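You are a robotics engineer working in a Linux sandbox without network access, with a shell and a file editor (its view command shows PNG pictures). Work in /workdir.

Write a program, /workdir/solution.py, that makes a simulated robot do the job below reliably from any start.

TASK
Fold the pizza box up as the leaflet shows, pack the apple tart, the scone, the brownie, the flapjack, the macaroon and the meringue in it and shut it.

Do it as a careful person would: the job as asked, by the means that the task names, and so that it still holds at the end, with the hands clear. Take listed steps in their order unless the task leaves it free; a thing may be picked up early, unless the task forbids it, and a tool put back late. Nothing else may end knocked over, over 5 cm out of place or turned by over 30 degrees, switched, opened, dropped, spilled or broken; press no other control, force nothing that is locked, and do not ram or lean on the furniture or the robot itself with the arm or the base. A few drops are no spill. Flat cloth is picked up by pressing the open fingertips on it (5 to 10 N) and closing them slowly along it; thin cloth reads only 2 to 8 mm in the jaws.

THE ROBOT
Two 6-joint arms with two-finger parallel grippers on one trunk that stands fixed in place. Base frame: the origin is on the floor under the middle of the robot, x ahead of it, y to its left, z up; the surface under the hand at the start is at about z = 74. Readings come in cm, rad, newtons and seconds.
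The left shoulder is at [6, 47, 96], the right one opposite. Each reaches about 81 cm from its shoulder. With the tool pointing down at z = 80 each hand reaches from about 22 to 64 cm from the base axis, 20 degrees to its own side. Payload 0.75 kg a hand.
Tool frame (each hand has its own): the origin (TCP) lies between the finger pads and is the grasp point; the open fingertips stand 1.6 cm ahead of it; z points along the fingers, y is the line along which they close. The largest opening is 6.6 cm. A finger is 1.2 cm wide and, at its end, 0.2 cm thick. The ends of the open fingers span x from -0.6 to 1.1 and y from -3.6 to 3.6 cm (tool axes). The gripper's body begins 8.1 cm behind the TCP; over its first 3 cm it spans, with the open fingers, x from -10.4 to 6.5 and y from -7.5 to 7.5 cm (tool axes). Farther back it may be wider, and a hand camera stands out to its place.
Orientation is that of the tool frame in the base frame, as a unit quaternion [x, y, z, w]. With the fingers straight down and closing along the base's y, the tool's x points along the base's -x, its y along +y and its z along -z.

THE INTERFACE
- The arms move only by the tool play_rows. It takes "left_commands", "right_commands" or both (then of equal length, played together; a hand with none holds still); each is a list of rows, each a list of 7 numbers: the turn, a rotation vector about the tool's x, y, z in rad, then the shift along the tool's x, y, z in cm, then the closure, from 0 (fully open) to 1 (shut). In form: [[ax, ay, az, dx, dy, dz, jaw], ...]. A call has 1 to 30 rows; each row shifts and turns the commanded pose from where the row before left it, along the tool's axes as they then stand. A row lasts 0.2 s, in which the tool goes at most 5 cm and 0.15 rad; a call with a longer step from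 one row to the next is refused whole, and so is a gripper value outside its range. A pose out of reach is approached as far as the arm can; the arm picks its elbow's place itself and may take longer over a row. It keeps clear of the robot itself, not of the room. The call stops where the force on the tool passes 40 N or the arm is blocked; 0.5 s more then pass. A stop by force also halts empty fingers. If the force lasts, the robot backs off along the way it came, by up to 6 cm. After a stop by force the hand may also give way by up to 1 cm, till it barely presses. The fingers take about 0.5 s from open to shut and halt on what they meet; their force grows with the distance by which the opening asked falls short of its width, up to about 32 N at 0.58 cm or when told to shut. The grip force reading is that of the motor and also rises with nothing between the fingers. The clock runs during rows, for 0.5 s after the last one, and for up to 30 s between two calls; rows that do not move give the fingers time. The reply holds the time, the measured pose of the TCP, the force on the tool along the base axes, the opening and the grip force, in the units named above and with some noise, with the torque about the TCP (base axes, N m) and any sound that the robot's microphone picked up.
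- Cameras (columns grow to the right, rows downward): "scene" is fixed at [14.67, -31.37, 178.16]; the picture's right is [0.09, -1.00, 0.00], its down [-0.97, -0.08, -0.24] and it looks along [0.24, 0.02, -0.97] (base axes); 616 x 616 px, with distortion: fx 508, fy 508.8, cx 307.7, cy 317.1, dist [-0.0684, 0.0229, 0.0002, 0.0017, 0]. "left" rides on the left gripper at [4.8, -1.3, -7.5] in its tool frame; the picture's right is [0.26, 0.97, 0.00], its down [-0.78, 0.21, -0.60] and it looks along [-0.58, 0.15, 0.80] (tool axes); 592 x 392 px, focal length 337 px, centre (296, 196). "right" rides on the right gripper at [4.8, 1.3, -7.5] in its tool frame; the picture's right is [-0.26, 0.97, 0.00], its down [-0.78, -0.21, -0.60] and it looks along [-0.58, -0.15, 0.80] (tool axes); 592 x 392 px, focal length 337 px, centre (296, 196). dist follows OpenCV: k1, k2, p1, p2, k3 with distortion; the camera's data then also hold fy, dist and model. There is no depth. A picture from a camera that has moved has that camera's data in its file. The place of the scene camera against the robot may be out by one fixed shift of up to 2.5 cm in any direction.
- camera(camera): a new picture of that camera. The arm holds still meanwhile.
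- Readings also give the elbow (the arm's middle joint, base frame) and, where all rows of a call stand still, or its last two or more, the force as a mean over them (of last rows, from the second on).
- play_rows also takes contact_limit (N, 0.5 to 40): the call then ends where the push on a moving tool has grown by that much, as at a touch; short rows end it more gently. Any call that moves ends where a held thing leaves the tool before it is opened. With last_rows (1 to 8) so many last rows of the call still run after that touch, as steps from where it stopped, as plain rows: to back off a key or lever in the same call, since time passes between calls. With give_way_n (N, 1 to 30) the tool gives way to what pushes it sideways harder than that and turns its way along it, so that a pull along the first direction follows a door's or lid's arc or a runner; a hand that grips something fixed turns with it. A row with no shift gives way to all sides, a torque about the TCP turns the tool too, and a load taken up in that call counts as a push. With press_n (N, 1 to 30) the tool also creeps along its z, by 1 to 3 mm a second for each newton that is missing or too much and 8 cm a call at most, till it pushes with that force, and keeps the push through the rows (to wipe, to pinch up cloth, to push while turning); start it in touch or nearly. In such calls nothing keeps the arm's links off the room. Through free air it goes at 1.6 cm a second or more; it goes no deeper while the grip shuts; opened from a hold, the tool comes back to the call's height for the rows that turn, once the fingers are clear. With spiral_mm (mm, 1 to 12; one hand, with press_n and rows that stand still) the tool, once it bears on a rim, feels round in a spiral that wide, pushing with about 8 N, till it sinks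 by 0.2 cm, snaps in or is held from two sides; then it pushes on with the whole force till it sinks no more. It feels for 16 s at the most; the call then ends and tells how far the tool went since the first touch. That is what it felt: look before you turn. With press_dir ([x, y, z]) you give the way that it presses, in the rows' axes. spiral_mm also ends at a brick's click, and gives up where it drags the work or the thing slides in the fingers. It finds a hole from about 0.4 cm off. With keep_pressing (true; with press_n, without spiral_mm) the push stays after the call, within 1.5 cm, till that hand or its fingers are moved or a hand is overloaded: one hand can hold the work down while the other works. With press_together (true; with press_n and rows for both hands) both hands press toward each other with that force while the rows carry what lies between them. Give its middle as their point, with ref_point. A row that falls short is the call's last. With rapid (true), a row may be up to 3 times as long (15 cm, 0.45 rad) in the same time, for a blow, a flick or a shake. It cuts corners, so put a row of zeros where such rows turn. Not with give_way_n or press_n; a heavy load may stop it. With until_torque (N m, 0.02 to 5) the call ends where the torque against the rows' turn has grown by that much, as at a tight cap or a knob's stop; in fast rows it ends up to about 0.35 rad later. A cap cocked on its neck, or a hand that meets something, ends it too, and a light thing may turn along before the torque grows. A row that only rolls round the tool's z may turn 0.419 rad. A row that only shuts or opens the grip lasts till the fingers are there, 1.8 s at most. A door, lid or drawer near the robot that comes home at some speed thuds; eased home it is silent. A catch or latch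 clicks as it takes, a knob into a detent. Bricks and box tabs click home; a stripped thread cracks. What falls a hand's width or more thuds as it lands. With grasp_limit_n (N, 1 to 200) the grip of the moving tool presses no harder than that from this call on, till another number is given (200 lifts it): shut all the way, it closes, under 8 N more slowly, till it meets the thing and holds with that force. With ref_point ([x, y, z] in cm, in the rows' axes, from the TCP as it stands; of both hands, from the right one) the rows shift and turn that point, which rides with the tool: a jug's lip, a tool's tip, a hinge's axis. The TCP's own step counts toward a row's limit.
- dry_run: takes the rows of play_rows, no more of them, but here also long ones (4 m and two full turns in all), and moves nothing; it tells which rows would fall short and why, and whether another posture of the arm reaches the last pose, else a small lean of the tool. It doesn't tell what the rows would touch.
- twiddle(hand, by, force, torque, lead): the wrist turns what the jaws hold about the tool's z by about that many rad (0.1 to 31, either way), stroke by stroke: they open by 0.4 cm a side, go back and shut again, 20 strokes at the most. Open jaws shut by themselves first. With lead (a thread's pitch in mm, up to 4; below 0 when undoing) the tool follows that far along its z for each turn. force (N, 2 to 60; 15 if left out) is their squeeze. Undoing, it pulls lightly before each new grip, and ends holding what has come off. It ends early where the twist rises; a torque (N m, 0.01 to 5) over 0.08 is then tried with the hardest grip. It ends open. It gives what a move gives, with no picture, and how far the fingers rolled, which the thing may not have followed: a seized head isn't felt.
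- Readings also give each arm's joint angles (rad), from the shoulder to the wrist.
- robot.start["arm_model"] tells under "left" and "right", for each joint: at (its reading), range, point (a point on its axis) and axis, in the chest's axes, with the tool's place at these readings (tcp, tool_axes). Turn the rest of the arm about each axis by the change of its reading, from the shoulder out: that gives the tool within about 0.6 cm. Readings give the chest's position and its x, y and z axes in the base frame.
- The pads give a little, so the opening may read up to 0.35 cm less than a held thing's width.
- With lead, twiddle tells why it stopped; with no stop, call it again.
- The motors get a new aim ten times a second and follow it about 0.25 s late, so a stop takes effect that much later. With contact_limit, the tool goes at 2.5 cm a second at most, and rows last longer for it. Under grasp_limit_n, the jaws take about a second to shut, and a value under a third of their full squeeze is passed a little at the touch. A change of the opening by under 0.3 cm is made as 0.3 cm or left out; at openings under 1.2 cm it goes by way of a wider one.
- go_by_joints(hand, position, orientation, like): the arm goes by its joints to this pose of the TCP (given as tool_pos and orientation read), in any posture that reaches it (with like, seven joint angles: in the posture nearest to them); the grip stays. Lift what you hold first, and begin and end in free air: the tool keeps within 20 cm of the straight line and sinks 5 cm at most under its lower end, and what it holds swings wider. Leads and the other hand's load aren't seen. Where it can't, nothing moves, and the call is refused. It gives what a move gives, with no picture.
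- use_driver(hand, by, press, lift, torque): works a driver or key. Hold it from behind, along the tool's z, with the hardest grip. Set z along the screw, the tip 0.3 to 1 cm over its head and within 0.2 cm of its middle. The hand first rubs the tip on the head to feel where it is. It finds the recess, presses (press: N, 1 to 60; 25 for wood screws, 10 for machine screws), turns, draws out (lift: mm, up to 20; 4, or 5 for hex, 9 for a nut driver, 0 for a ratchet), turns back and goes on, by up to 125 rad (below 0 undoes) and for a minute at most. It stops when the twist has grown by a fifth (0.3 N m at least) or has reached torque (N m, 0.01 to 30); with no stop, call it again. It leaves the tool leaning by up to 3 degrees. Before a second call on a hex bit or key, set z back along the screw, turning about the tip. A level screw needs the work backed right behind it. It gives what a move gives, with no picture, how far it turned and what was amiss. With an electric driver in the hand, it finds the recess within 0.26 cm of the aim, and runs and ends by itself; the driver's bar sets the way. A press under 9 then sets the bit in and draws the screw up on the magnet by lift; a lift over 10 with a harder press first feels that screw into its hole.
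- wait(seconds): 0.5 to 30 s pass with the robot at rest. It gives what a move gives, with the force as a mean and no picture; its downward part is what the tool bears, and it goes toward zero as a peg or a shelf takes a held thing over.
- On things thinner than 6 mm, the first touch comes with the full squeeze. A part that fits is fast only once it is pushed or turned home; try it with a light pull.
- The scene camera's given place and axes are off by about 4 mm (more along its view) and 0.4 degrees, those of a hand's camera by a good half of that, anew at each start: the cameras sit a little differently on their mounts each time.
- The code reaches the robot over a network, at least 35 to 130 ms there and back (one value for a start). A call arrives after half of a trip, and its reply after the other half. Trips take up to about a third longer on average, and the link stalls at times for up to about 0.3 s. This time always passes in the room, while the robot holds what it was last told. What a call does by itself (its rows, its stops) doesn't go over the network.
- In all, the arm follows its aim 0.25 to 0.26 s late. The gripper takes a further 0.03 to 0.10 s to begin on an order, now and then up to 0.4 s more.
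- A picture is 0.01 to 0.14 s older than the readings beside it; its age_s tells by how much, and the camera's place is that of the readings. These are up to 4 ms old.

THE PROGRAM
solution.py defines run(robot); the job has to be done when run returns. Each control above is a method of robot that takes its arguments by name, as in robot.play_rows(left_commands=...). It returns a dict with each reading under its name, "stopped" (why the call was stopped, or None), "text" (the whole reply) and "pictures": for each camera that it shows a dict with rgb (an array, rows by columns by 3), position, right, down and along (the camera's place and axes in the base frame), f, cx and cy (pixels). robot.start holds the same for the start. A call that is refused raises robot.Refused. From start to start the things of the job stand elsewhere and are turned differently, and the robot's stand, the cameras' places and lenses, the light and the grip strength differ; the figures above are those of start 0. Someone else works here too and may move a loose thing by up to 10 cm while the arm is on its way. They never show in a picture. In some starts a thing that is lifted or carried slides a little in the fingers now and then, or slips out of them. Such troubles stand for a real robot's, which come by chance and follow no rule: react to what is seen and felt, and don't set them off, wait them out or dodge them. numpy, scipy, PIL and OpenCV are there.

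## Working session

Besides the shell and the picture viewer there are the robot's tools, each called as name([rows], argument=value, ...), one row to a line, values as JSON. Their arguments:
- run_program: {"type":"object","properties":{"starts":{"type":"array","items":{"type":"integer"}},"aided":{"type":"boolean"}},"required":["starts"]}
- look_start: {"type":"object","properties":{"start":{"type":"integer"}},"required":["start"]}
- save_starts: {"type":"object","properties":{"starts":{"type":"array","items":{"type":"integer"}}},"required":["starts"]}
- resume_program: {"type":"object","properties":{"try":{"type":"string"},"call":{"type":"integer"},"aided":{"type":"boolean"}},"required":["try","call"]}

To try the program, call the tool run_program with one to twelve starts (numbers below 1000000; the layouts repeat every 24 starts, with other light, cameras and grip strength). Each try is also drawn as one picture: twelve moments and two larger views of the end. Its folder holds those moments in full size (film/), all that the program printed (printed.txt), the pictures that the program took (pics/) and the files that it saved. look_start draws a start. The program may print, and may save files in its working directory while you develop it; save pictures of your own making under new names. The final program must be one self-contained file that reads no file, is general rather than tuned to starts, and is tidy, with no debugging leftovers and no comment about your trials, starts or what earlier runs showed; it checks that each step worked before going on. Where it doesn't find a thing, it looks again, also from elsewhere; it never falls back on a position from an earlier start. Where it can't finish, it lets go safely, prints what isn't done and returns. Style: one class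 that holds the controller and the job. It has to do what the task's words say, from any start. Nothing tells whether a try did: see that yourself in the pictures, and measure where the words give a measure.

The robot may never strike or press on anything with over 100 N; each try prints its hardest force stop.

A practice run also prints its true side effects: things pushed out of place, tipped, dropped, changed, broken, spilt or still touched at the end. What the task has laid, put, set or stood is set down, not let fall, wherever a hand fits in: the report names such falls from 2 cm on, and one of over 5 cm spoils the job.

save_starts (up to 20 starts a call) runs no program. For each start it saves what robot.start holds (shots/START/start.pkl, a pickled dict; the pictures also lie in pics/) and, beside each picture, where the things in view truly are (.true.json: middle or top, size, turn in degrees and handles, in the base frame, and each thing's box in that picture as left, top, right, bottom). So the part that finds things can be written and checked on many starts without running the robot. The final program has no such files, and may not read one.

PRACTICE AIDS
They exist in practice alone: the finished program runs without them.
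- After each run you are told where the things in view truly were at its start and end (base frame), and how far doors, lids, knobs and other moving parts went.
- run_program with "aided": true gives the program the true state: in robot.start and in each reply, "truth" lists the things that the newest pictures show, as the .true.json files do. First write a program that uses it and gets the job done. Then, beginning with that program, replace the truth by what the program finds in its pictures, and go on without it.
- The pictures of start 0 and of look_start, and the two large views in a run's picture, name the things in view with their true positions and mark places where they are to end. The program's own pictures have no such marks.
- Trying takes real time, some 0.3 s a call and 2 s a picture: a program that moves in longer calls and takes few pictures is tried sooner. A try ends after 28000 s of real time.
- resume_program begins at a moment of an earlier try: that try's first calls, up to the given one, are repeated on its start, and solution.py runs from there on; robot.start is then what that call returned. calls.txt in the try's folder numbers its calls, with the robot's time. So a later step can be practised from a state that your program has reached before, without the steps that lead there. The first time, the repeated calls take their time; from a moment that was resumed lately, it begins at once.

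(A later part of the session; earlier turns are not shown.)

```bash
cd /workdir; wc -l src/*.py; cat build.py; cat src/a_head.py src/b_ctrl.py
```

```text
  335 src/a_head.py
  157 src/b_ctrl.py
  287 src/c_see.py
  434 src/d_fold.py
  144 src/dev.py
  219 src/e_pack.py
  157 src/f_lid.py
    4 src/run.py
 1737 total
"""build.py experiment.py [run_dir mark]"""
import sys,glob,base64,pickle
src=''.join(open(f).read() for f in sorted(glob.glob('/workdir/src/[a-z]_*.py')))
if sys.argv[1]=='final':
    src+=open('/workdir/src/run.py').read()
else:
    st=None
    if len(sys.argv)>2:
        raw=open(glob.glob(f'/workdir/runs/{sys.argv[2]}*/mark_{sys.argv[3]}.pkl')[0],'rb').read(); st=base64.b64encode(raw).decode()
        print('resume call',pickle.loads(raw)[0])
    src+=open('/workdir/src/dev.py').read()+f'STATE={st!r}\n'+open(sys.argv[1]).read()
open('/workdir/solution.py','w').write(src); compile(src,'solution.py','exec')
"""Folds a pizza box from its flat blank, packs six pastries in it and shuts it."""
import itertools
import math
from typing import NamedTuple

import cv2
import numpy as np
from scipy import ndimage, optimize
from scipy.spatial.transform import Rotation

TABLE = 74.0
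CARD = 0.3
WALL_TOP = 0.67
OPEN = 6.6              # widest opening of the jaws
TIP = 1.6               # the fingertips stand this far ahead of the TCP
HANDS = ("left", "right")
X, Y, UP = np.eye(3)
NEAR = (0 * X, 2.5 * X, -2.5 * X, 2.5 * Y, -2.5 * Y)
WORK_PLACE = 42, -44, 180       # where the box is folded (x, y, yaw): all its creases are in the right arm's reach
LID_PLACE = 40, -9, 190         # where it is shut: both arms reach it
CELLS = [(x, y) for y in (4.4, -3.4) for x in (5.5, 0, -5.5)]       # the pastries' places in the box
# The way of the fingertip that rolls the inner wall in: how far it is past the front wall's crease and over the table,
# the opening, the hand's lean and the push.
ROLL_IN = ((1.3, 6.1, 4.6, 27, 0), (2.6, 5.75, 4.3, 27, 0), (3.8, 5.3, 4.1, 25, 1), (4.8, 4.7, 3.9, 22, 2),
           (5.2, 4.2, 3.8, 19, 2), (5.5, 3.7, 3.6, 16, 2), (5.7, 2.9, 3.3, 12, 2), (5.6, 2.1, 2.9, 6, 2),
           (4.9, 2.0, 2.2, -2, 0), (4.3, 2.0, 1.8, -8, 0))
DOWN = np.diag([-1.0, 1.0, -1.0])

UPPER_ARM, FOREARM, HAND, ELBOW_OFFSET = 30.594, 30.0, 19.97, 0.1974
JOINT_RANGE = np.array([[-3.054, 3.054], [-1.815, 1.222], [0.035, 3.107],
                        [-3.054, 3.054], [-1.833, 2.199], [-3.054, 3.054]])
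JOINT_LAG = np.array([1.5, 11.0, 7.0, 3.0, 3.0, 3.5]) * 1e-3    # rad by which friction holds each joint back
JOINT_GIVE = np.array([11.0, 3.2, 5.2, 12.0, 5.5, 15.0]) * 1e-3  # rad by which each yields to 1 N m
FLANGE = np.array([[0.0, 0, 1], [0, 1, 0], [-1, 0, 0]])
# How far an arm may be from its model: the joints' zeros, the shoulder's place and tilt, the camera's place and turn.
ARM_DOUBT = np.array([0.02] * 3 + [0.06] * 3 + [0.7, 0.7, 0.3] + [0.006] * 2 + [0.15] * 3 + [0.004] * 3)


def vec(*values):
    return np.array(values, float)


def unit(v):
    return v / np.linalg.norm(v)


def sind(degrees):
    return math.sin(math.radians(degrees))


def cosd(degrees):
    return math.cos(math.radians(degrees))


def spin(rotation_vector):
    return cv2.Rodrigues(np.asarray(rotation_vector, float))[0]


def turn(axis, degrees):
    return spin(axis * math.radians(degrees))


def rotvec(matrix):
    return Rotation.from_matrix(matrix).as_rotvec()


def wrap(degrees, period=360):
    return (degrees + period / 2) % period - period / 2


def heading(v):
    return math.degrees(math.atan2(v[1], v[0]))


def mirror(hand):
    return 1 if hand == "right" else -1


def shoulder(hand):
    return vec(6, -47 * mirror(hand), 96)


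def forward_kinematics(q, hand):
    m, pitch = mirror(hand), q[1] + q[2] - math.pi / 2
    waist = spin(UP * m * q[0])
    wrist = shoulder(hand) + waist @ vec(UPPER_ARM * math.sin(q[1] + ELBOW_OFFSET) + FOREARM * math.cos(pitch), 0,
                                         UPPER_ARM * math.cos(q[1] + ELBOW_OFFSET) - FOREARM * math.sin(pitch))
    axes = waist @ spin(Y * pitch) @ spin(X * m * q[3]) @ spin(Y * q[4]) @ spin(X * m * q[5]) @ FLANGE
    return wrist + HAND * axes[:, 2], axes


def inverse_kinematics(place, axes, hand, near=None):
    """Joint angles for a tool pose, nearest to `near`; None where the wrist is out of reach."""
    m, wrist = mirror(hand), place - HAND * axes[:, 2] - shoulder(hand)
    waist, radius, span = math.atan2(wrist[1], wrist[0]), math.hypot(*wrist[:2]), np.linalg.norm(wrist)
    if not 2 < span < UPPER_ARM + FOREARM - 1e-3:
        return None
    lean = math.atan2(radius, wrist[2]) - math.acos((UPPER_ARM ** 2 + span ** 2 - FOREARM ** 2) / (2 * UPPER_ARM * span))
    pitch = math.atan2(UPPER_ARM * math.cos(lean) - wrist[2], radius - UPPER_ARM * math.sin(lean))
    rest = (spin(UP * waist) @ spin(Y * pitch)).T @ axes @ FLANGE.T
    q = vec(m * waist, lean - ELBOW_OFFSET, pitch - lean + ELBOW_OFFSET + math.pi / 2,
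            m * math.atan2(rest[1, 0], -rest[2, 0]), math.acos(np.clip(rest[0, 0], -1, 1)),
            m * math.atan2(rest[0, 1], rest[0, 2]))
    if near is None:
        return q
    postures = [q, q * vec(1, 1, 1, 1, -1, 1) + vec(0, 0, 0, math.pi, 0, math.pi)]
    for posture in postures:
        posture[[3, 5]] += 2 * math.pi * np.round((near - posture)[[3, 5]] / (2 * math.pi))
    return min(postures, key=lambda posture: np.abs(posture - near).sum())


def true_pose(q, hand, errors):
    """Where the tool is at these joint readings on an arm with these errors."""
    (place, axes), tilt = forward_kinematics(q + errors[:6], hand), spin(vec(*errors[9:11], 0))
    return shoulder(hand) + errors[6:9] + tilt @ (place - shoulder(hand)), tilt @ axes


def joint_margin(q):
    return -1.0 if q is None else float(np.minimum(q - JOINT_RANGE[:, 0], JOINT_RANGE[:, 1] - q).min())


def gravity_sag(q):
    """How far the shoulder and the elbow come to rest below their command."""
    pitch = q[1] + q[2] - math.pi / 2
    from_elbow = FOREARM * math.cos(pitch) + 10 * math.cos(pitch + q[4])
    return vec(0, 4.5e-4 * (UPPER_ARM * math.sin(q[1] + ELBOW_OFFSET) + from_elbow), 2e-4 * from_elbow, 0, 0, 0)


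def joint_strain(q, hand, push):
    """How far the joints yield when the fingertips push with this force (N)."""
    def work(angles):
        place, axes = forward_kinematics(angles, hand)
        return (place + TIP * axes[:, 2]) @ push / 100

    if not push.any():
        return np.zeros(6)
    return JOINT_GIVE * vec(*((work(q + 1e-4 * one) - work(q)) / 1e-4 for one in np.eye(6)))


PARKED = {"left": (vec(32, 35, 100), DOWN), "right": (vec(24, -76, 104), turn(UP, -60) @ DOWN)}


def aim(place, axes, opening=None, push=0.0):
    """A waypoint: the pose of the TCP, the opening (None keeps it) and the fingertips' push (a number: downward)."""
    return place, axes, opening, -UP * push if np.isscalar(push) else push


class Panel(NamedTuple):
    """A part of the flat blank, in the box's frame: x to its right side, y toward the lid."""
    parent: str
    crease: tuple       # a point on the crease by which it hangs on its parent
    out: float          # the heading from that crease across the panel
    outline: tuple

    @property
    def width(self):
        return float(((np.array(self.outline) - self.crease) @ vec(cosd(self.out), sind(self.out))).max())


def across(parent, *half):
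    """A panel that spans the blank's middle line, from the right half of its outline."""
    return Panel(parent, (0, half[0][1]), math.copysign(90, half[-1][1] - half[0][1]),
                 (*half, *((-x, y) for x, y in half[::-1])))


def pair(name, parent, crease, out, *outline):
    """A panel of the right half and its mirror image."""
    return {f"{side} {name}": Panel(parent.format(side), (sign * crease[0], crease[1]), 90 + sign * (out - 90),
                                    tuple((sign * x, y) for x, y in outline)) for side, sign in (("right", 1), ("left", -1))}


PANELS = {
    "base": across(None, (9.65, -10.17), (9.65, 10.16)),
    **pair("side", "base", (9.65, 0), 0, (9.65, -9.82), (14.65, -9.82), (14.65, 9.82), (9.65, 9.82)),
    **pair("front ear", "{} side", (9.65, -9.82), -90, (9.95, -9.82), (14.5, -9.82), (14.5, -13.9), (13.4, -15.85), (9.95, -15.85)),
    **pair("back ear", "{} side", (9.65, 9.82), 90, (9.95, 9.82), (14.5, 9.82), (14.5, 13.65), (13.4, 15.6), (9.95, 15.6)),
    "front wall": across("base", (9.8, -10.17), (9.8, -15.17)),
    "wall top": across("front wall", (9.4, -15.17), (9.4, -15.84)),
    "inner wall": across("wall top", (9.35, -15.84), (9.2, -20.7)),
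    **pair("tab", "inner wall", (5.3, -20.7), -90, (3.6, -20.7), (7.1, -20.7), (6.9, -21.0), (3.8, -21.0)),
    "back wall": across("base", (9.7, 10.16), (9.7, 15.23)),
    "lid": across("back wall", (9.24, 15.23), (9.24, 34.6)),
    **pair("wing", "lid", (9.24, 26.5), 0,
           (9.24, 15.7), (10.1, 16.0), (11.15, 16.8), (12.35, 18.3), (13.4, 20.35), (13.4, 32.2), (9.24, 33.8)),
    "flap": across("lid", (8.7, 34.6), (7.6, 38.68)),
}
SIDES, FRONT = ("right side", "left side"), ("front wall", "wall top", "inner wall")


def panel_frames(angles):
    """For each panel the turn and the shift that take it from the flat blank to its folded place."""
    frames = {"base": (np.eye(3), np.zeros(3))}
    for name, (parent, crease, out, _) in list(PANELS.items())[1:]:
        hinge, fold = vec(*crease, CARD / 2), turn(vec(sind(out), -cosd(out), 0), angles[name])
        axes, shift = frames[parent]
        frames[name] = axes @ fold, shift + axes @ (hinge - fold @ hinge)
    return frames


def hanging_on(creases):
    """For each panel, whether it moves with one of these creases."""
    moves = {None: False}
    for name, panel in PANELS.items():
        moves[name] = name in creases or moves[panel.parent]
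    return np.array([moves[name] for name in PANELS])


def panel_edges(outline):
    """The start, the end and the outward normal of each edge of an outline."""
    corners = np.array([(*corner, 0) for corner in outline], float)
    ends = np.roll(corners, -1, axis=0)
    normals = np.cross(ends - corners, UP) / np.linalg.norm(ends - corners, axis=1, keepdims=True)
    return corners, ends, normals * np.sign(np.sum(normals * (corners - corners.mean(0)), axis=1, keepdims=True))


def rim_points(spacing=0.5):
    """Points along the edges of all panels: the panel's number, the place and the outward normal of each."""
    points = [(number, start + (end - start) * part, normal) for number, panel in enumerate(PANELS.values())
              for start, end, normal in zip(*panel_edges(panel.outline))
              for count in [math.ceil(np.linalg.norm(end - start) / spacing)] for part in (np.arange(count) + 0.5) / count]
    return tuple(np.array(column) for column in zip(*points))


EDGES = {name: panel_edges(panel.outline) for name, panel in PANELS.items()}
RIM_PANEL, RIM_PLACE, RIM_NORMAL = rim_points()


def pinhole(picture):
    """The picture without its lens's distortion, as the logarithm of each colour."""
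    f, centre = picture["f"], vec(picture["cx"], picture["cy"])
    rgb = np.ascontiguousarray(picture["rgb"], np.float32)
    if "dist" in picture:
        lens, plain = (np.array([[f, 0, centre[0]], [0, fy, centre[1]], [0, 0, 1]]) for fy in (picture["fy"], f))
        rgb = cv2.undistort(rgb, lens, np.array(picture["dist"], float), None, plain)
    axes = Rotation.from_matrix(np.column_stack([picture[name] for name in ("right", "down", "along")])).as_matrix()
    return View(np.log(cv2.GaussianBlur(rgb, (0, 0), 0.8) + 6), np.array(picture["position"], float), axes, f, centre)


class View(NamedTuple):
    colours: np.ndarray
    place: np.ndarray
    axes: np.ndarray
    f: float
    centre: np.ndarray

    def pixels(self, points):
        local = (points - self.place) @ self.axes
        return self.centre + self.f * local[..., :2] / np.maximum(local[..., 2:], 0.5)

    def rays(self, pixels):
        rays = np.concatenate([(pixels - self.centre) / self.f, np.ones_like(pixels[..., :1])], axis=-1) @ self.axes.T
        return rays / np.linalg.norm(rays, axis=-1, keepdims=True)

    def seen_from(self, axes, origin):
        """The same view with the camera's place given in another frame."""
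        return self._replace(place=(self.place - origin) @ axes, axes=axes.T @ self.axes)


class Fit(NamedTuple):
    """The box as one picture shows it, and the edge points that were found: on the box, in the picture, and their normals."""
    pose: tuple
    angles: dict
    quality: float
    points: np.ndarray
    pixels: np.ndarray
    normals: np.ndarray


def sample(image, pixels):
    pixels = pixels.astype(np.float32)
    return cv2.remap(image, pixels[..., 0], pixels[..., 1], cv2.INTER_LINEAR, borderValue=[math.nan] * 4)


class Kind(NamedTuple):
    """A pastry's shape and its colour: the logarithms of its brightness, red / green and green / blue against the table's."""
    round: bool
    length: float
    width: float
    rim_height: float
    colour: tuple


KINDS = {
    "apple tart": Kind(True, 4.3, 4.3, 1.6, (-0.6, 0.66, 0.54)),
    "scone": Kind(True, 4.3, 4.3, 1.8, (0.05, 0.33, 0.6)),
    "brownie": Kind(False, 4.0, 4.0, 2.0, (-0.6, 0.4, 0.2)),
    "flapjack": Kind(False, 5.2, 3.0, 1.8, (0.15, 0.2, 0.66)),
    "macaroon": Kind(True, 4.3, 4.3, 1.0, (0.45, 0.03, 0.14)),
    "meringue": Kind(True, 4.3, 4.3, 1.0, (0.35, 0.15, 0.0)),
}


class Pastry(NamedTuple):
    kind: Kind
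    spot: np.ndarray
    yaw: float = 0.0
    score: float = 0.0

    def rim(self):
        """Points round the pastry, from its middle, each with the heading of its outward normal."""
        _, length, width = self.kind[:3]
        if self.kind.round:
            return [(turn(UP, out) @ X * width / 2, out) for out in range(0, 360, 15)]
        return [(turn(UP, self.yaw + out) @ vec(deep / 2, wide * part, 0), self.yaw + out) for part in np.linspace(-0.38, 0.38, 6)
                for out, deep, wide in ((0, length, width), (90, width, length), (180, length, width), (270, width, length))]

    def distance(self, point):
        """How far a point lies from the pastry's rim, seen from above."""
        local = np.abs(turn(UP, -self.yaw) @ (point - self.spot))[:2]
        if self.kind.round:
            return float(np.linalg.norm(local)) - self.kind.width / 2
        return float(np.linalg.norm(np.maximum(local - (self.kind.length / 2, self.kind.width / 2), 0)))


class Grasp(NamedTuple):
    cost: float
    hand: str
    jaw: float          # the heading along which the jaws close
    tilt: float
    width: float


class Unfinished(Exception):
    """A step of the job could not be done."""


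class PizzaBoxJob:

    def __init__(self, robot):
        self.robot = robot
        self.clicks = 0
        self.centre, self.yaw, self.angles = vec(45, -30, TABLE), 0.0, dict.fromkeys(PANELS, 0.0)
        self.scene_pose = {}                    # the scene camera's place and axes, once they are measured
        self.loose, self.packed = {}, {}        # the pastries on the table, and the places of those in the box
        self.start_arms()

    # ---------------------------------------------------------------- the arms

    def start_arms(self):
        self.reading = self.robot.start
        self.closure = dict.fromkeys(HANDS, 0.0)
        self.errors = {hand: np.zeros(len(ARM_DOUBT)) for hand in HANDS}
        self.drag = {hand: np.zeros(6) for hand in HANDS}       # which way each joint last moved
        self.goal, self.command, self.was, self.mount = {}, {}, {}, {}
        for hand in HANDS:
            place, axes = self.read_pose(hand)
            self.mount[hand] = pinhole(self.reading["pictures"][hand]).seen_from(axes, place)
            self.was[hand] = self.joints(hand)
            self.rebase(hand)

    def read_pose(self, hand):
        return (np.array(self.reading[hand + "_tool_pos"], float),
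                Rotation.from_quat(self.reading[hand + "_orientation"]).as_matrix())

    def joints(self, hand="right"):
        listed = np.delete(np.array(self.reading[hand + "_joint angles"], float), 2)
        exact = inverse_kinematics(*self.read_pose(hand), hand, listed)
        return listed if exact is None or np.abs(exact - listed).max() > 0.03 else exact

    def pose(self, hand="right"):
        return true_pose(self.joints(hand), hand, self.errors[hand])

    def fingertip(self, finger, hand="right"):
        place, axes = self.pose(hand)
        return place + axes @ vec(0, finger * self.opening(hand) / 2, TIP)

    def opening(self, hand="right"):
        return self.reading[hand + "_opening"]

    def force(self, hand="right"):
        return np.array(self.reading.get(hand + "_mean force", self.reading[hand + "_wrist_force"]), float)

    def posture(self, place, axes, hand="right", near=None):
        """The joint readings at which the tool truly has this pose, or None."""
        errors = self.errors[hand]
        tilt = spin(vec(*errors[9:11], 0))
        q = inverse_kinematics(shoulder(hand) + (place - shoulder(hand) - errors[6:9]) @ tilt, tilt.T @ axes, hand,
                               None if near is None else near + errors[:6])
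        return None if q is None else q - errors[:6]

    def solve(self, place, axes, hand, near=None):
        q = self.posture(place, axes, hand, near)
        if q is None:
            raise Unfinished("a place is out of the arm's reach")
        return q

    def strain(self, q, hand, push):
        return joint_strain(q + self.errors[hand][:6], hand, push)

    def command_for(self, q, hand):
        """The pose to command so that the soft joints come to rest at q."""
        return forward_kinematics(q - gravity_sag(q) + JOINT_LAG * self.drag[hand], hand)

    def rebase(self, hand):
        """Takes a free hand's measured pose as the start of its next move."""
        q = self.joints(hand)
        told = inverse_kinematics(*self.command[hand], hand, q) if hand in self.command else None
        if told is not None:
            stood = np.abs(q - self.was[hand]) < 0.006
            self.drag[hand] = np.where(stood, np.clip((told + gravity_sag(q) - q) / JOINT_LAG, -1, 1), self.drag[hand])
        self.goal[hand] = (*self.pose(hand), np.zeros(3))
        self.command[hand] = self.command_for(q, hand)

    def feel(self, hand="right"):
        """Takes a pressing hand's measured pose and push as the start of its next move.

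        Returns by how much the joints' command lies beyond what these two explain."""
        q, push = self.joints(hand), -self.force(hand)
        self.goal[hand] = (*self.pose(hand), push)
        told = inverse_kinematics(*self.command[hand], hand, q)
        return np.zeros(6) if told is None else told - q - self.strain(q, hand, push)

    def move(self, *waypoints, hand="right", step=3.0, swing=6.5, loaded=False, bias=None, **options):
        """Goes through the waypoints by at most step cm and swing degrees a row; tells whether nothing stopped it.

        A loaded hand goes on from where it was told to be, a free one from where it is."""
        if not loaded:
            self.rebase(hand)
        (place, axes, push), sent, closure = self.goal[hand], self.command[hand], self.closure[hand]
        self.was[hand] = self.joints(hand)
        q = self.solve(place, axes, hand, self.was[hand])
        strained = q + self.strain(q, hand, push)
        rows, states = [], []
        for to_place, to_axes, opening, to_push in waypoints:
            to_closure = closure if opening is None else float(np.clip(1 - opening / OPEN, 0, 1))
            twist = rotvec(axes.T @ to_axes)
            count = math.ceil(max(np.linalg.norm(to_place - place) / step, math.degrees(np.linalg.norm(twist)) / swing,
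                                  np.linalg.norm(to_push - push) / 8, 0.5) - 1e-6)
            for part in np.arange(1, count + 1) / count:
                goal = place + (to_place - place) * part, axes @ spin(twist * part), push + (to_push - push) * part
                q, before = self.solve(*goal[:2], hand, q), strained
                strained = q + self.strain(q, hand, goal[2])
                self.drag[hand] = np.clip(self.drag[hand] + (strained - before) / 0.003, -1, 1)
                command = self.command_for(strained, hand) if bias is None else forward_kinematics(strained + bias, hand)
                jaw = closure + (to_closure - closure) * part
                roll, way = rotvec(sent[1].T @ command[1]), command[0] - sent[0]
                pieces = math.ceil(max(np.linalg.norm(roll) / 0.148, np.linalg.norm(way) / 4.9, 1))
                for _ in range(pieces):
                    rows.append([float(v) for v in (*(roll / pieces), *(sent[1].T @ way / pieces), jaw)])
                    sent = sent[0] + way / pieces, sent[1] @ spin(roll / pieces)
                    states.append((goal, sent, jaw, self.drag[hand]))
            place, axes, push, closure = to_place, to_axes, to_push, to_closure
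        for first in range(0, len(rows), 30):
            batch = rows[first:first + 30]
            self.reading = self.robot.play_rows(**{hand + "_commands": batch}, **options)
            self.goal[hand], self.command[hand], self.closure[hand], self.drag[hand] = states[first + len(batch) - 1]
            self.clicks += self.reading["text"].count("click")
            if self.reading["stopped"] or "out of reach" in self.reading["text"]:
                self.goal[hand], self.command[hand] = (*self.pose(hand), np.zeros(3)), self.read_pose(hand)
                self.drag[hand] = np.clip(gravity_sag(self.joints(hand)) / JOINT_LAG, -1, 1)
                if self.closure[hand] < 1:
                    self.closure[hand] = float(np.clip(1 - self.opening(hand) / OPEN, 0, 1))
                return False
        return True

    def settle(self, place, axes, hand="right", opening=None, within=0.15, **options):
        """Goes to a pose in free air and corrects what the joints fall short by."""
        for _ in range(3):
            self.move(aim(place, axes, opening), hand=hand, **options)
            if (np.linalg.norm(self.fingertip(0, hand) - place - TIP * axes[:, 2]) < within
                    and np.linalg.norm(rotvec(self.pose(hand)[1].T @ axes)) < 0.015):
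                return

    def shift(self, by, hand="right", opening=None, **options):
        place, axes = self.goal[hand][:2] if options.get("loaded") else self.pose(hand)
        return self.move(aim(place + by, axes, opening), hand=hand, **options)

    def grip(self, opening, hand="right", **options):
        place, axes, push = self.goal[hand]
        return self.move(aim(place, axes, opening, push), hand=hand, loaded=True, **options)

    def pause(self, seconds):
        self.reading = self.robot.wait(seconds=seconds)
        self.clicks += self.reading["text"].count("click")

    def travel(self, place, axes, hand="right", opening=None, floor=9.5):
        """Goes to a pose through the air, by the joints, with the TCP at least floor cm over the table."""
        now, now_axes = self.pose(hand)
        start, end = (vec(*p[:2], max(p[2], TABLE + floor)) for p in (now, place))
        first, last = self.solve(start, now_axes, hand, self.joints(hand)), self.solve(end, axes, hand)
        way = [aim(start, now_axes)] if start[2] > now[2] + 0.1 else []
        count = math.ceil(max(np.abs(last - first).max() / 0.11, np.linalg.norm(end - start) / 3.5, 1))
        for part in np.arange(1, count + 1) / count:
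            on_way, way_axes = true_pose(first + (last - first) * part, hand, self.errors[hand])
            on_way[2] = max(on_way[2], TABLE + floor)
            way.append(aim(on_way, way_axes, opening))
        return self.move(*way, aim(place, axes, opening), hand=hand, step=4.0, swing=7.5)

    def park(self, hand):
        """Takes a hand out of the other one's way and out of the scene camera's view of the work."""
        if np.linalg.norm(self.pose(hand)[0] - PARKED[hand][0]) > 3:
            self.travel(*PARKED[hand], hand, floor=max(16, self.headroom()))
```

```bash
cd /workdir; cat src/c_see.py
```

```text
    # ---------------------------------------------------------------- seeing the box

    def at(self, x, y, z=0.0):
        return self.centre + turn(UP, self.yaw) @ vec(x, y, z)

    def on_box(self, point):
        return (point - self.centre) @ turn(UP, self.yaw)

    def camera_pose(self, q, hand, errors):
        (place, axes), mount = true_pose(q, hand, errors), self.mount[hand]
        return {"place": place + axes @ (mount.place + errors[11:14]), "axes": axes @ spin(errors[14:]) @ mount.axes}

    def view(self, camera):
        view = pinhole(self.robot.camera(camera=camera)["pictures"][camera])
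        if camera == "scene":
            return self.without_arms(view._replace(**self.scene_pose))
        return view._replace(**self.camera_pose(self.joints(camera), camera, self.errors[camera]))

    def without_arms(self, view):
        """The picture with what the arms hide left out."""
        hidden = np.zeros(view.colours.shape[:2], np.uint8)
        for hand in HANDS:
            place, axes = self.pose(hand)
            balls = np.array([(*shoulder(hand), 8), (*self.reading[hand + "_elbow"], 6.5), (*place - HAND * axes[:, 2], 5),
                              (*place - 10 * axes[:, 2], 8), (*place, 4.5)])
            for ball in np.linspace(balls[:-1], balls[1:], 8).reshape(-1, 4):
                radius = ball[3] * view.f / ((ball[:3] - view.place) @ view.axes[:, 2])
                cv2.circle(hidden, view.pixels(ball[:3]).astype(int).tolist(), int(radius), 1, -1)
        view.colours[hidden > 0] = math.nan
        return view

    def view_of(self, focus, axes, hand, height):
        """A picture of a point, taken with the hand's axes as given and the fingertips this high; None if out of reach."""
        sight = axes @ unit(vec(-0.4, -0.1 * mirror(hand), 0.9))
        camera = axes @ self.mount[hand].place
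        place = focus - camera - sight * (TABLE + height + TIP + camera[2] - focus[2]) / -sight[2]
        q = self.posture(place, axes, hand)
        if joint_margin(q) < 0.12 or q[2] < 0.35 or q[4] < 0.2 or place[0] < 26:
            return None
        self.travel(place, axes, hand, opening=OPEN, floor=min(height, self.headroom()))
        self.pause(0.5)
        return self.view(hand)

    def headroom(self):
        """The height over the table at which the TCP passes over the box."""
        frames = panel_frames(self.angles)
        return max(9.5, self.folded(frames, np.arange(len(RIM_PANEL)), RIM_PLACE)[:, 2].max() + 4)

    def card_distance(self, view, frames, pixels):
        """How far from the camera the rays through these pixels meet the folded card."""
        rays, nearest = view.rays(pixels), np.full(len(pixels), np.inf)
        for name, (axes, shift) in frames.items():
            start, way, (corners, _, normals) = (view.place - shift) @ axes, rays @ axes, EDGES[name]
            for face in (0, CARD):
                distance = (face - start[2]) / np.where(np.abs(way[:, 2]) < 1e-6, 1e-6, way[:, 2])
                inside = ((start + way * distance[:, None]) @ normals.T <= np.sum(corners * normals, axis=1)).all(axis=1)
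                nearest = np.where(inside & (distance > 0), np.minimum(nearest, distance), nearest)
        return nearest

    def folded(self, frames, which, points, shifted=True):
        axes, shifts = (np.array(part)[RIM_PANEL[which]] for part in zip(*frames.values()))
        return np.einsum("nij,nj->ni", axes, points) + shifts * shifted

    def outline(self, view, angles):
        """The rim points that show as edges: their numbers, flat places, pixels and normals, and which have the table behind them."""
        frames, every = panel_frames(angles), np.arange(len(RIM_PANEL))
        places = self.folded(frames, every, RIM_PLACE)
        pixels = view.pixels(places)
        along, outward, face = (view.pixels(places + self.folded(frames, every, way, False)) - pixels for way in
                                (0.1 * np.cross(RIM_NORMAL, UP), 0.1 * RIM_NORMAL, np.tile(CARD * UP, (len(every), 1))))
        normals = along[:, ::-1] * (1, -1) / (np.linalg.norm(along, axis=1, keepdims=True) + 1e-9)
        normals *= np.where(np.sum(normals * outward, axis=1, keepdims=True) < 0, -1, 1)
        upper = np.sum(normals * face, axis=1, keepdims=True) > 0
        pixels, distance = pixels + upper * face, np.linalg.norm(places - view.place, axis=1)
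        size = vec(*view.colours.shape[1::-1])
        which = np.flatnonzero((np.abs(pixels - size / 2) < size / 2 - 4).all(axis=1))
        step = normals[which] * view.f / distance[which, None]
        before, behind, beyond = (self.card_distance(view, frames, pixels[which] + step * cm) - distance[which]
                                  for cm in (-0.06, 0.1, 0.45))
        shown = (before > -1) & (behind > 1.2) & (beyond > 1.2)
        which = which[shown]
        return (which, RIM_PLACE[which] + upper[which] * CARD * UP, pixels[which], normals[which],
                np.isinf(behind[shown]) & np.isinf(beyond[shown]))

    def edge_layers(self, view):
        """How yellow and how bright each pixel is; what the black fingers hide is left out."""
        red, green, blue = np.moveaxis(view.colours, -1, 0)
        layers = np.dstack([1.7 * green - blue - 0.7 * red, (red + green) / 2])
        dark = ((red < np.nanpercentile(red, 85) - 1.05) & (layers[..., 0] < np.nanpercentile(layers[..., 0], 85))).astype(np.uint8)
        fingers = cv2.dilate(cv2.morphologyEx(dark, cv2.MORPH_OPEN, np.ones((9, 9), np.uint8)), np.ones((9, 9), np.uint8))
        layers[fingers > 0] = math.nan
        return layers

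    def edge_strength(self, layers, pixels, normals, on_table, reach):
        """How much of an edge there is at each whole pixel from -reach to reach along the normals."""
        steps = np.arange(-reach - 2, reach + 3)[None, :, None]
        profile = np.mean([sample(layers, (pixels + side * normals[:, ::-1] * (1, -1))[:, None] + steps * normals[:, None])
                           for side in (-2, 0, 2)], axis=0)
        drop = (profile[:, :-4] + profile[:, 1:-3] - profile[:, 3:-1] - profile[:, 4:]) / 2
        return np.where(on_table[:, None], drop[..., 0] / 0.15, np.abs(drop[..., 1]) / 0.3)

    def fit_box(self, view, pivot, pose, angles, free, doubt, reaches, unknown=()):
        """Moves the box and the free creases till the model's edges lie on those of the picture.

        pose is the box's (axes, origin); it tips about the pivot. doubt is how far off the pose (cm, degrees) and each
        free crease may be. Panels that hang on an unknown crease are left out."""
        layers, change = self.edge_layers(view), np.zeros(len(doubt))

        def changed(by):
            tip = spin(np.radians(vec(*by[3:5], 0)))
            return ((tip @ turn(UP, by[5]) @ pose[0], pivot + tip @ (pose[1] + by[:3] - pivot)),
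                    {**angles, **{name: angles[name] + more for name, more in zip(free, by[6:])}})

        def offsets(by):
            to_pose, to_angles = changed(by)
            moved = view.seen_from(*to_pose).pixels(self.folded(panel_frames(to_angles), which, places))
            return np.sum((moved - pixels) * normals, axis=1)

        for reach in reaches:
            now_pose, now_angles = changed(change)
            which, places, pixels, normals, on_table = self.outline(view.seen_from(*now_pose), now_angles)
            if len(which) < 20:
                return Fit(pose, angles, 0.0, *np.zeros((3, 0)))
            strength = self.edge_strength(layers, pixels, normals, on_table, reach)
            clear = np.isfinite(strength[:, reach]) & ~hanging_on(unknown)[RIM_PANEL[which]]
            strength = np.nan_to_num(strength)
            best = np.argmax(strength[:, 1:-1] * (1 - 0.4 * np.linspace(-1, 1, 2 * reach - 1) ** 2), axis=1) + 1
            before, peak, after = (strength[np.arange(len(best)), best + side] for side in (-1, 0, 1))
            found = best - reach + np.clip((after - before) / np.maximum(4 * peak - 2 * before - 2 * after, 1e-3), -1, 1)
            weight = np.clip((peak - 0.25) / 0.35, 0, 1) * clear * np.where(on_table | (reach < 10), 1, 0.1)
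            here = offsets(change)
            slopes = np.column_stack([(offsets(change + 0.01 * one) - here) / 0.01 for one in np.eye(len(doubt))])
            step = np.zeros(len(doubt))
            for scale in np.geomspace(reach, max(reach / 6, 0.8), 6):
                robust = weight / (1 + ((found - here - slopes @ step) / scale) ** 2) / (4 * scale ** 2 + 4)
                step = np.linalg.solve(slopes.T @ (slopes * robust[:, None]) + np.diag(doubt ** -2.0),
                                       slopes.T @ (robust * (found - here)) - change / doubt ** 2)
            change += step
        matched = clear & (peak > 0.35) & (np.abs(found - here - slopes @ step) < 1.6)
        self._debug = pixels, normals, on_table, clear, matched, found - here - slopes @ step, which
        pose, angles = changed(change)
        return Fit(pose, angles, np.sum(matched & on_table) / (np.sum(clear & on_table) + 12),
                   self.folded(panel_frames(angles), which, places)[matched],
                   (pixels + found[:, None] * normals)[matched], normals[matched])

    def agreement(self, view, layers, angles):
        """How well the picture bears out the edges that the box would show with these crease angles."""
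        _, _, pixels, normals, on_table = self.outline(view, angles)
        strength = self.edge_strength(layers, pixels, normals, on_table, 3) * (1 - np.linspace(-0.7, 0.7, 7) ** 2)
        return float(np.nansum(np.clip(strength.max(axis=1), 0, 0.8) - 0.3))

    def read_box(self, view, focus, free):
        """The box's exact pose, and the angles of the free creases within their ranges, from a picture of a hand's camera."""
        layers, angles, doubt = self.edge_layers(view), self.angles, vec(0.25, 0.25, 0.08, 0.15, 0.15, 0.6, *[5] * len(free))
        pose = self.fit_box(view, focus, (turn(UP, self.yaw), self.centre), angles, [], doubt[:6], (10, 6, 4), free).pose
        for name, (least, most) in [*free.items()] * min(len(free), 2):
            tries = [{**angles, name: angle} for angle in np.arange(least, most + 1, 3.0)]
            angles = max(tries, key=lambda one: self.agreement(view.seen_from(*pose), layers, one))
        return self.fit_box(view, focus, pose, angles, list(free), doubt, (6, 4, 4))

    def look(self, x, y, facing, free=(), height=17, slant=np.eye(3)):
        """Measures the box anew, looking at its point (x, y) along the heading facing (in its own frame) or from elsewhere."""
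        missed, located = 0, self.closure["left"] == 1
        for lean, more, higher in itertools.product((0, 15, 30), (0, 180, 45, -45, 90, -90), (0, 6)):
            if not located:
                located = self.find_box(unknown=free, park=missed > 1)
            focus, ahead = self.at(x, y), turn(UP, self.yaw + facing + more) @ X
            axes = turn(np.cross(unit(focus - shoulder("right")), UP), lean) @ slant @ turn(UP, heading(ahead)) @ DOWN
            view = self.view_of(focus - 4 * ahead, axes, "right", height + higher)
            if view is None:
                continue
            fit = self.read_box(view, focus, dict(free))
            if self.accept(view, fit, focus, free, missed):
                return self.adopt(fit)
            missed, located = missed + 1, self.closure["left"] == 1
            if missed > 7:
                break
        raise Unfinished("the box could not be made out")

    def accept(self, view, fit, focus, free, missed):
        return fit.quality > 0.55 - 0.04 * missed

    def search_box(self, view, angles, unknown, radius, turned):
        """Finds the box in a picture of the scene camera, within radius cm and turned degrees of where it was."""
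        cell, half = 0.5, 84
        steps = np.arange(-round(radius / cell) - half, round(radius / cell) + half + 1) * cell
        ground = self.centre + np.stack([*np.meshgrid(steps, steps, indexing="ij"), np.zeros((len(steps),) * 2)], axis=-1)
        yellow = sample(self.edge_layers(view)[..., 0], view.pixels(ground))
        table = np.nanpercentile(yellow[np.abs(ground[..., 0] - 48) < 24], 30)
        card = np.nan_to_num(np.clip((yellow - table) / 0.2, 0, 1), nan=0.3)
        seen = view.seen_from(turn(UP, self.yaw), self.centre)
        which, _, pixels, normals, on_table = self.outline(seen, angles)
        used = on_table & ~hanging_on(unknown)[RIM_PANEL[which]]
        rays = [seen.rays((pixels + side * normals * seen.f / np.linalg.norm(seen.place))[used]) for side in (-0.8, 0.8)]
        inside, outside = (seen.place - way * seen.place[2] / way[:, 2:] for way in rays)
        found = []
        for yaw in self.yaw + np.arange(-turned, turned + 1, 3):
            pattern = np.zeros((2 * half + 1, 2 * half + 1), np.float32)
            for points, sign in ((inside, 1), (outside, -1)):
                cells = np.clip(np.round((points @ turn(UP, yaw).T)[:, :2] / cell).astype(int), -half, half) + half
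                np.add.at(pattern, tuple(cells.T), sign)
            scores = cv2.matchTemplate(card, pattern, cv2.TM_CCORR)
            found.append((scores.max(), yaw, *ground[half:, half:][np.unravel_index(scores.argmax(), scores.shape)]))
        _, yaw, *centre = max(found)
        doubt = vec(1, 1, 0.01 if self.scene_pose else 1, 0.02, 0.02, 3)
        return self.fit_box(view, vec(*centre), (turn(UP, yaw), vec(*centre)), angles, [], doubt, (8, 5, 4), unknown)

    def adopt(self, fit):
        self.centre, self.yaw, self.angles = vec(*fit.pose[1][:2], TABLE), heading(fit.pose[0][:, 0]), fit.angles

    def find_box(self, guesses=({},), unknown=(), park=True):
        """Looks for the box with the scene camera, in whichever of the guessed shapes fits best; returns the picture and the fit.

        Panels that hang on an unknown crease are left out. Where the box is not made out, the arms go out of the way."""
        for attempt in range(0 if not park else 1 if self.scene_pose else 2, 5):
            for hand in HANDS if attempt else ():
                self.park(hand)
            view, bounds = self.view("scene"), ((5, 12), (13, 45), (40, 180))[min(attempt, 2)]
            fits = (self.search_box(view, {**self.angles, **guess}, unknown, *bounds) for guess in guesses)
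            fit = max(fits, key=lambda fit: self.agreement(view.seen_from(*fit.pose), self.edge_layers(view), fit.angles))
            if self.located(view, fit, unknown, attempt):
                self.adopt(fit)
                return view, fit
        raise Unfinished("the box was not found")

    def located(self, view, fit, unknown, attempt):
        return fit.quality > (0.55, 0.4, 0.4, 0.33, 0.28)[attempt] and len(fit.points) > 50

    def sight_box(self, view, hand, count):
        """The box's edges in the picture of an arm that has been measured by only so many others."""
        doubt = vec(1.5, 1.5, 0.7, 4, 4, 5) / min(1 + count, 3)
        return max((self.fit_box(view, self.fingertip(0, hand), (turn(UP, self.yaw), self.centre + off), self.angles, [], doubt,
                                 (40, 24, 12, 6, 4, 4)) for off in ([0 * X] if count else NEAR)), key=lambda fit: fit.quality)

    def calibrate(self, hand, wanted, foci, sight):
        """Learns how far an arm and its camera are from their readings, from pictures of known things at these foci."""
        sightings, missed = [], 0

        def misfit(unknown):
            errors, (x, y, yaw) = unknown[:-3] * ARM_DOUBT, unknown[-3:]
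            pose = turn(UP, self.yaw + yaw), self.centre + vec(x, y, 0)
            gaps = [np.sum((self.mount[hand]._replace(**self.camera_pose(q, hand, errors)).seen_from(*pose).pixels(fit.points)
                            - fit.pixels) * fit.normals, axis=1) for q, fit in sightings]
            return np.concatenate([*(np.arcsinh(gap) / 2 for gap in gaps), unknown[:-3], unknown[-3:] / (2 if hand == "right" else 0.01)])

        for number in range(600):
            focus = self.at(*foci[number % len(foci)])
            roll = heading(focus - shoulder(hand)) + wrap(137.5 * number, 250)
            lean = turn(turn(UP, 97 * number) @ X, (0, 25, 12)[number % 3])
            view = self.view_of(focus, lean @ turn(UP, roll) @ DOWN, hand, (24, 15, 20, 13)[number % 4] if sightings else 26)
            if view is None:
                continue
            fit = sight(view, hand, len(sightings))
            self.tell(f"calibrate {number} quality {fit.quality:.2f} n {len(fit.points)}", hand)
            if fit.quality < 0.55:
                missed += 1
                if missed > 10:
                    break
                if missed % 3 == 0 and hand == "right":
                    self.find_box()
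                    sightings = []
                continue
            sightings.append((self.joints(hand), fit))
            unknown = np.concatenate([self.errors[hand] / ARM_DOUBT, np.zeros(3)])
            unknown = optimize.least_squares(misfit, unknown).x
            self.errors[hand] = unknown[:-3] * ARM_DOUBT
            self.centre, self.yaw = self.centre + vec(*unknown[-3:-1], 0), self.yaw + unknown[-1]
            if len(sightings) == wanted:
                return
        if len(sightings) < 3:
            raise Unfinished(f"the {hand} hand's camera made out too little")

    def take_bearings(self):
        """Finds the flat blank and measures the right arm and the scene camera against it, while it lies still."""
        self.find_box()
        for _ in range(4):
            before = self.centre, self.yaw
            self.calibrate("right", 8, ((0, 12), (0, -14), (8, 14), (-8, -12), (8, -12), (-8, 14), (0, 30)), self.sight_box)
            centre, yaw = self.centre, self.yaw
            view, fit = self.find_box()
            if np.linalg.norm(self.centre - before[0]) < 0.3 and abs(wrap(self.yaw - before[1])) < 0.6:
                seen = view.seen_from(*fit.pose)
                self.scene_pose = {"place": centre + turn(UP, yaw) @ seen.place, "axes": turn(UP, yaw) @ seen.axes}
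                self.centre, self.yaw = centre, yaw
                return
        raise Unfinished("the blank does not lie still")
```

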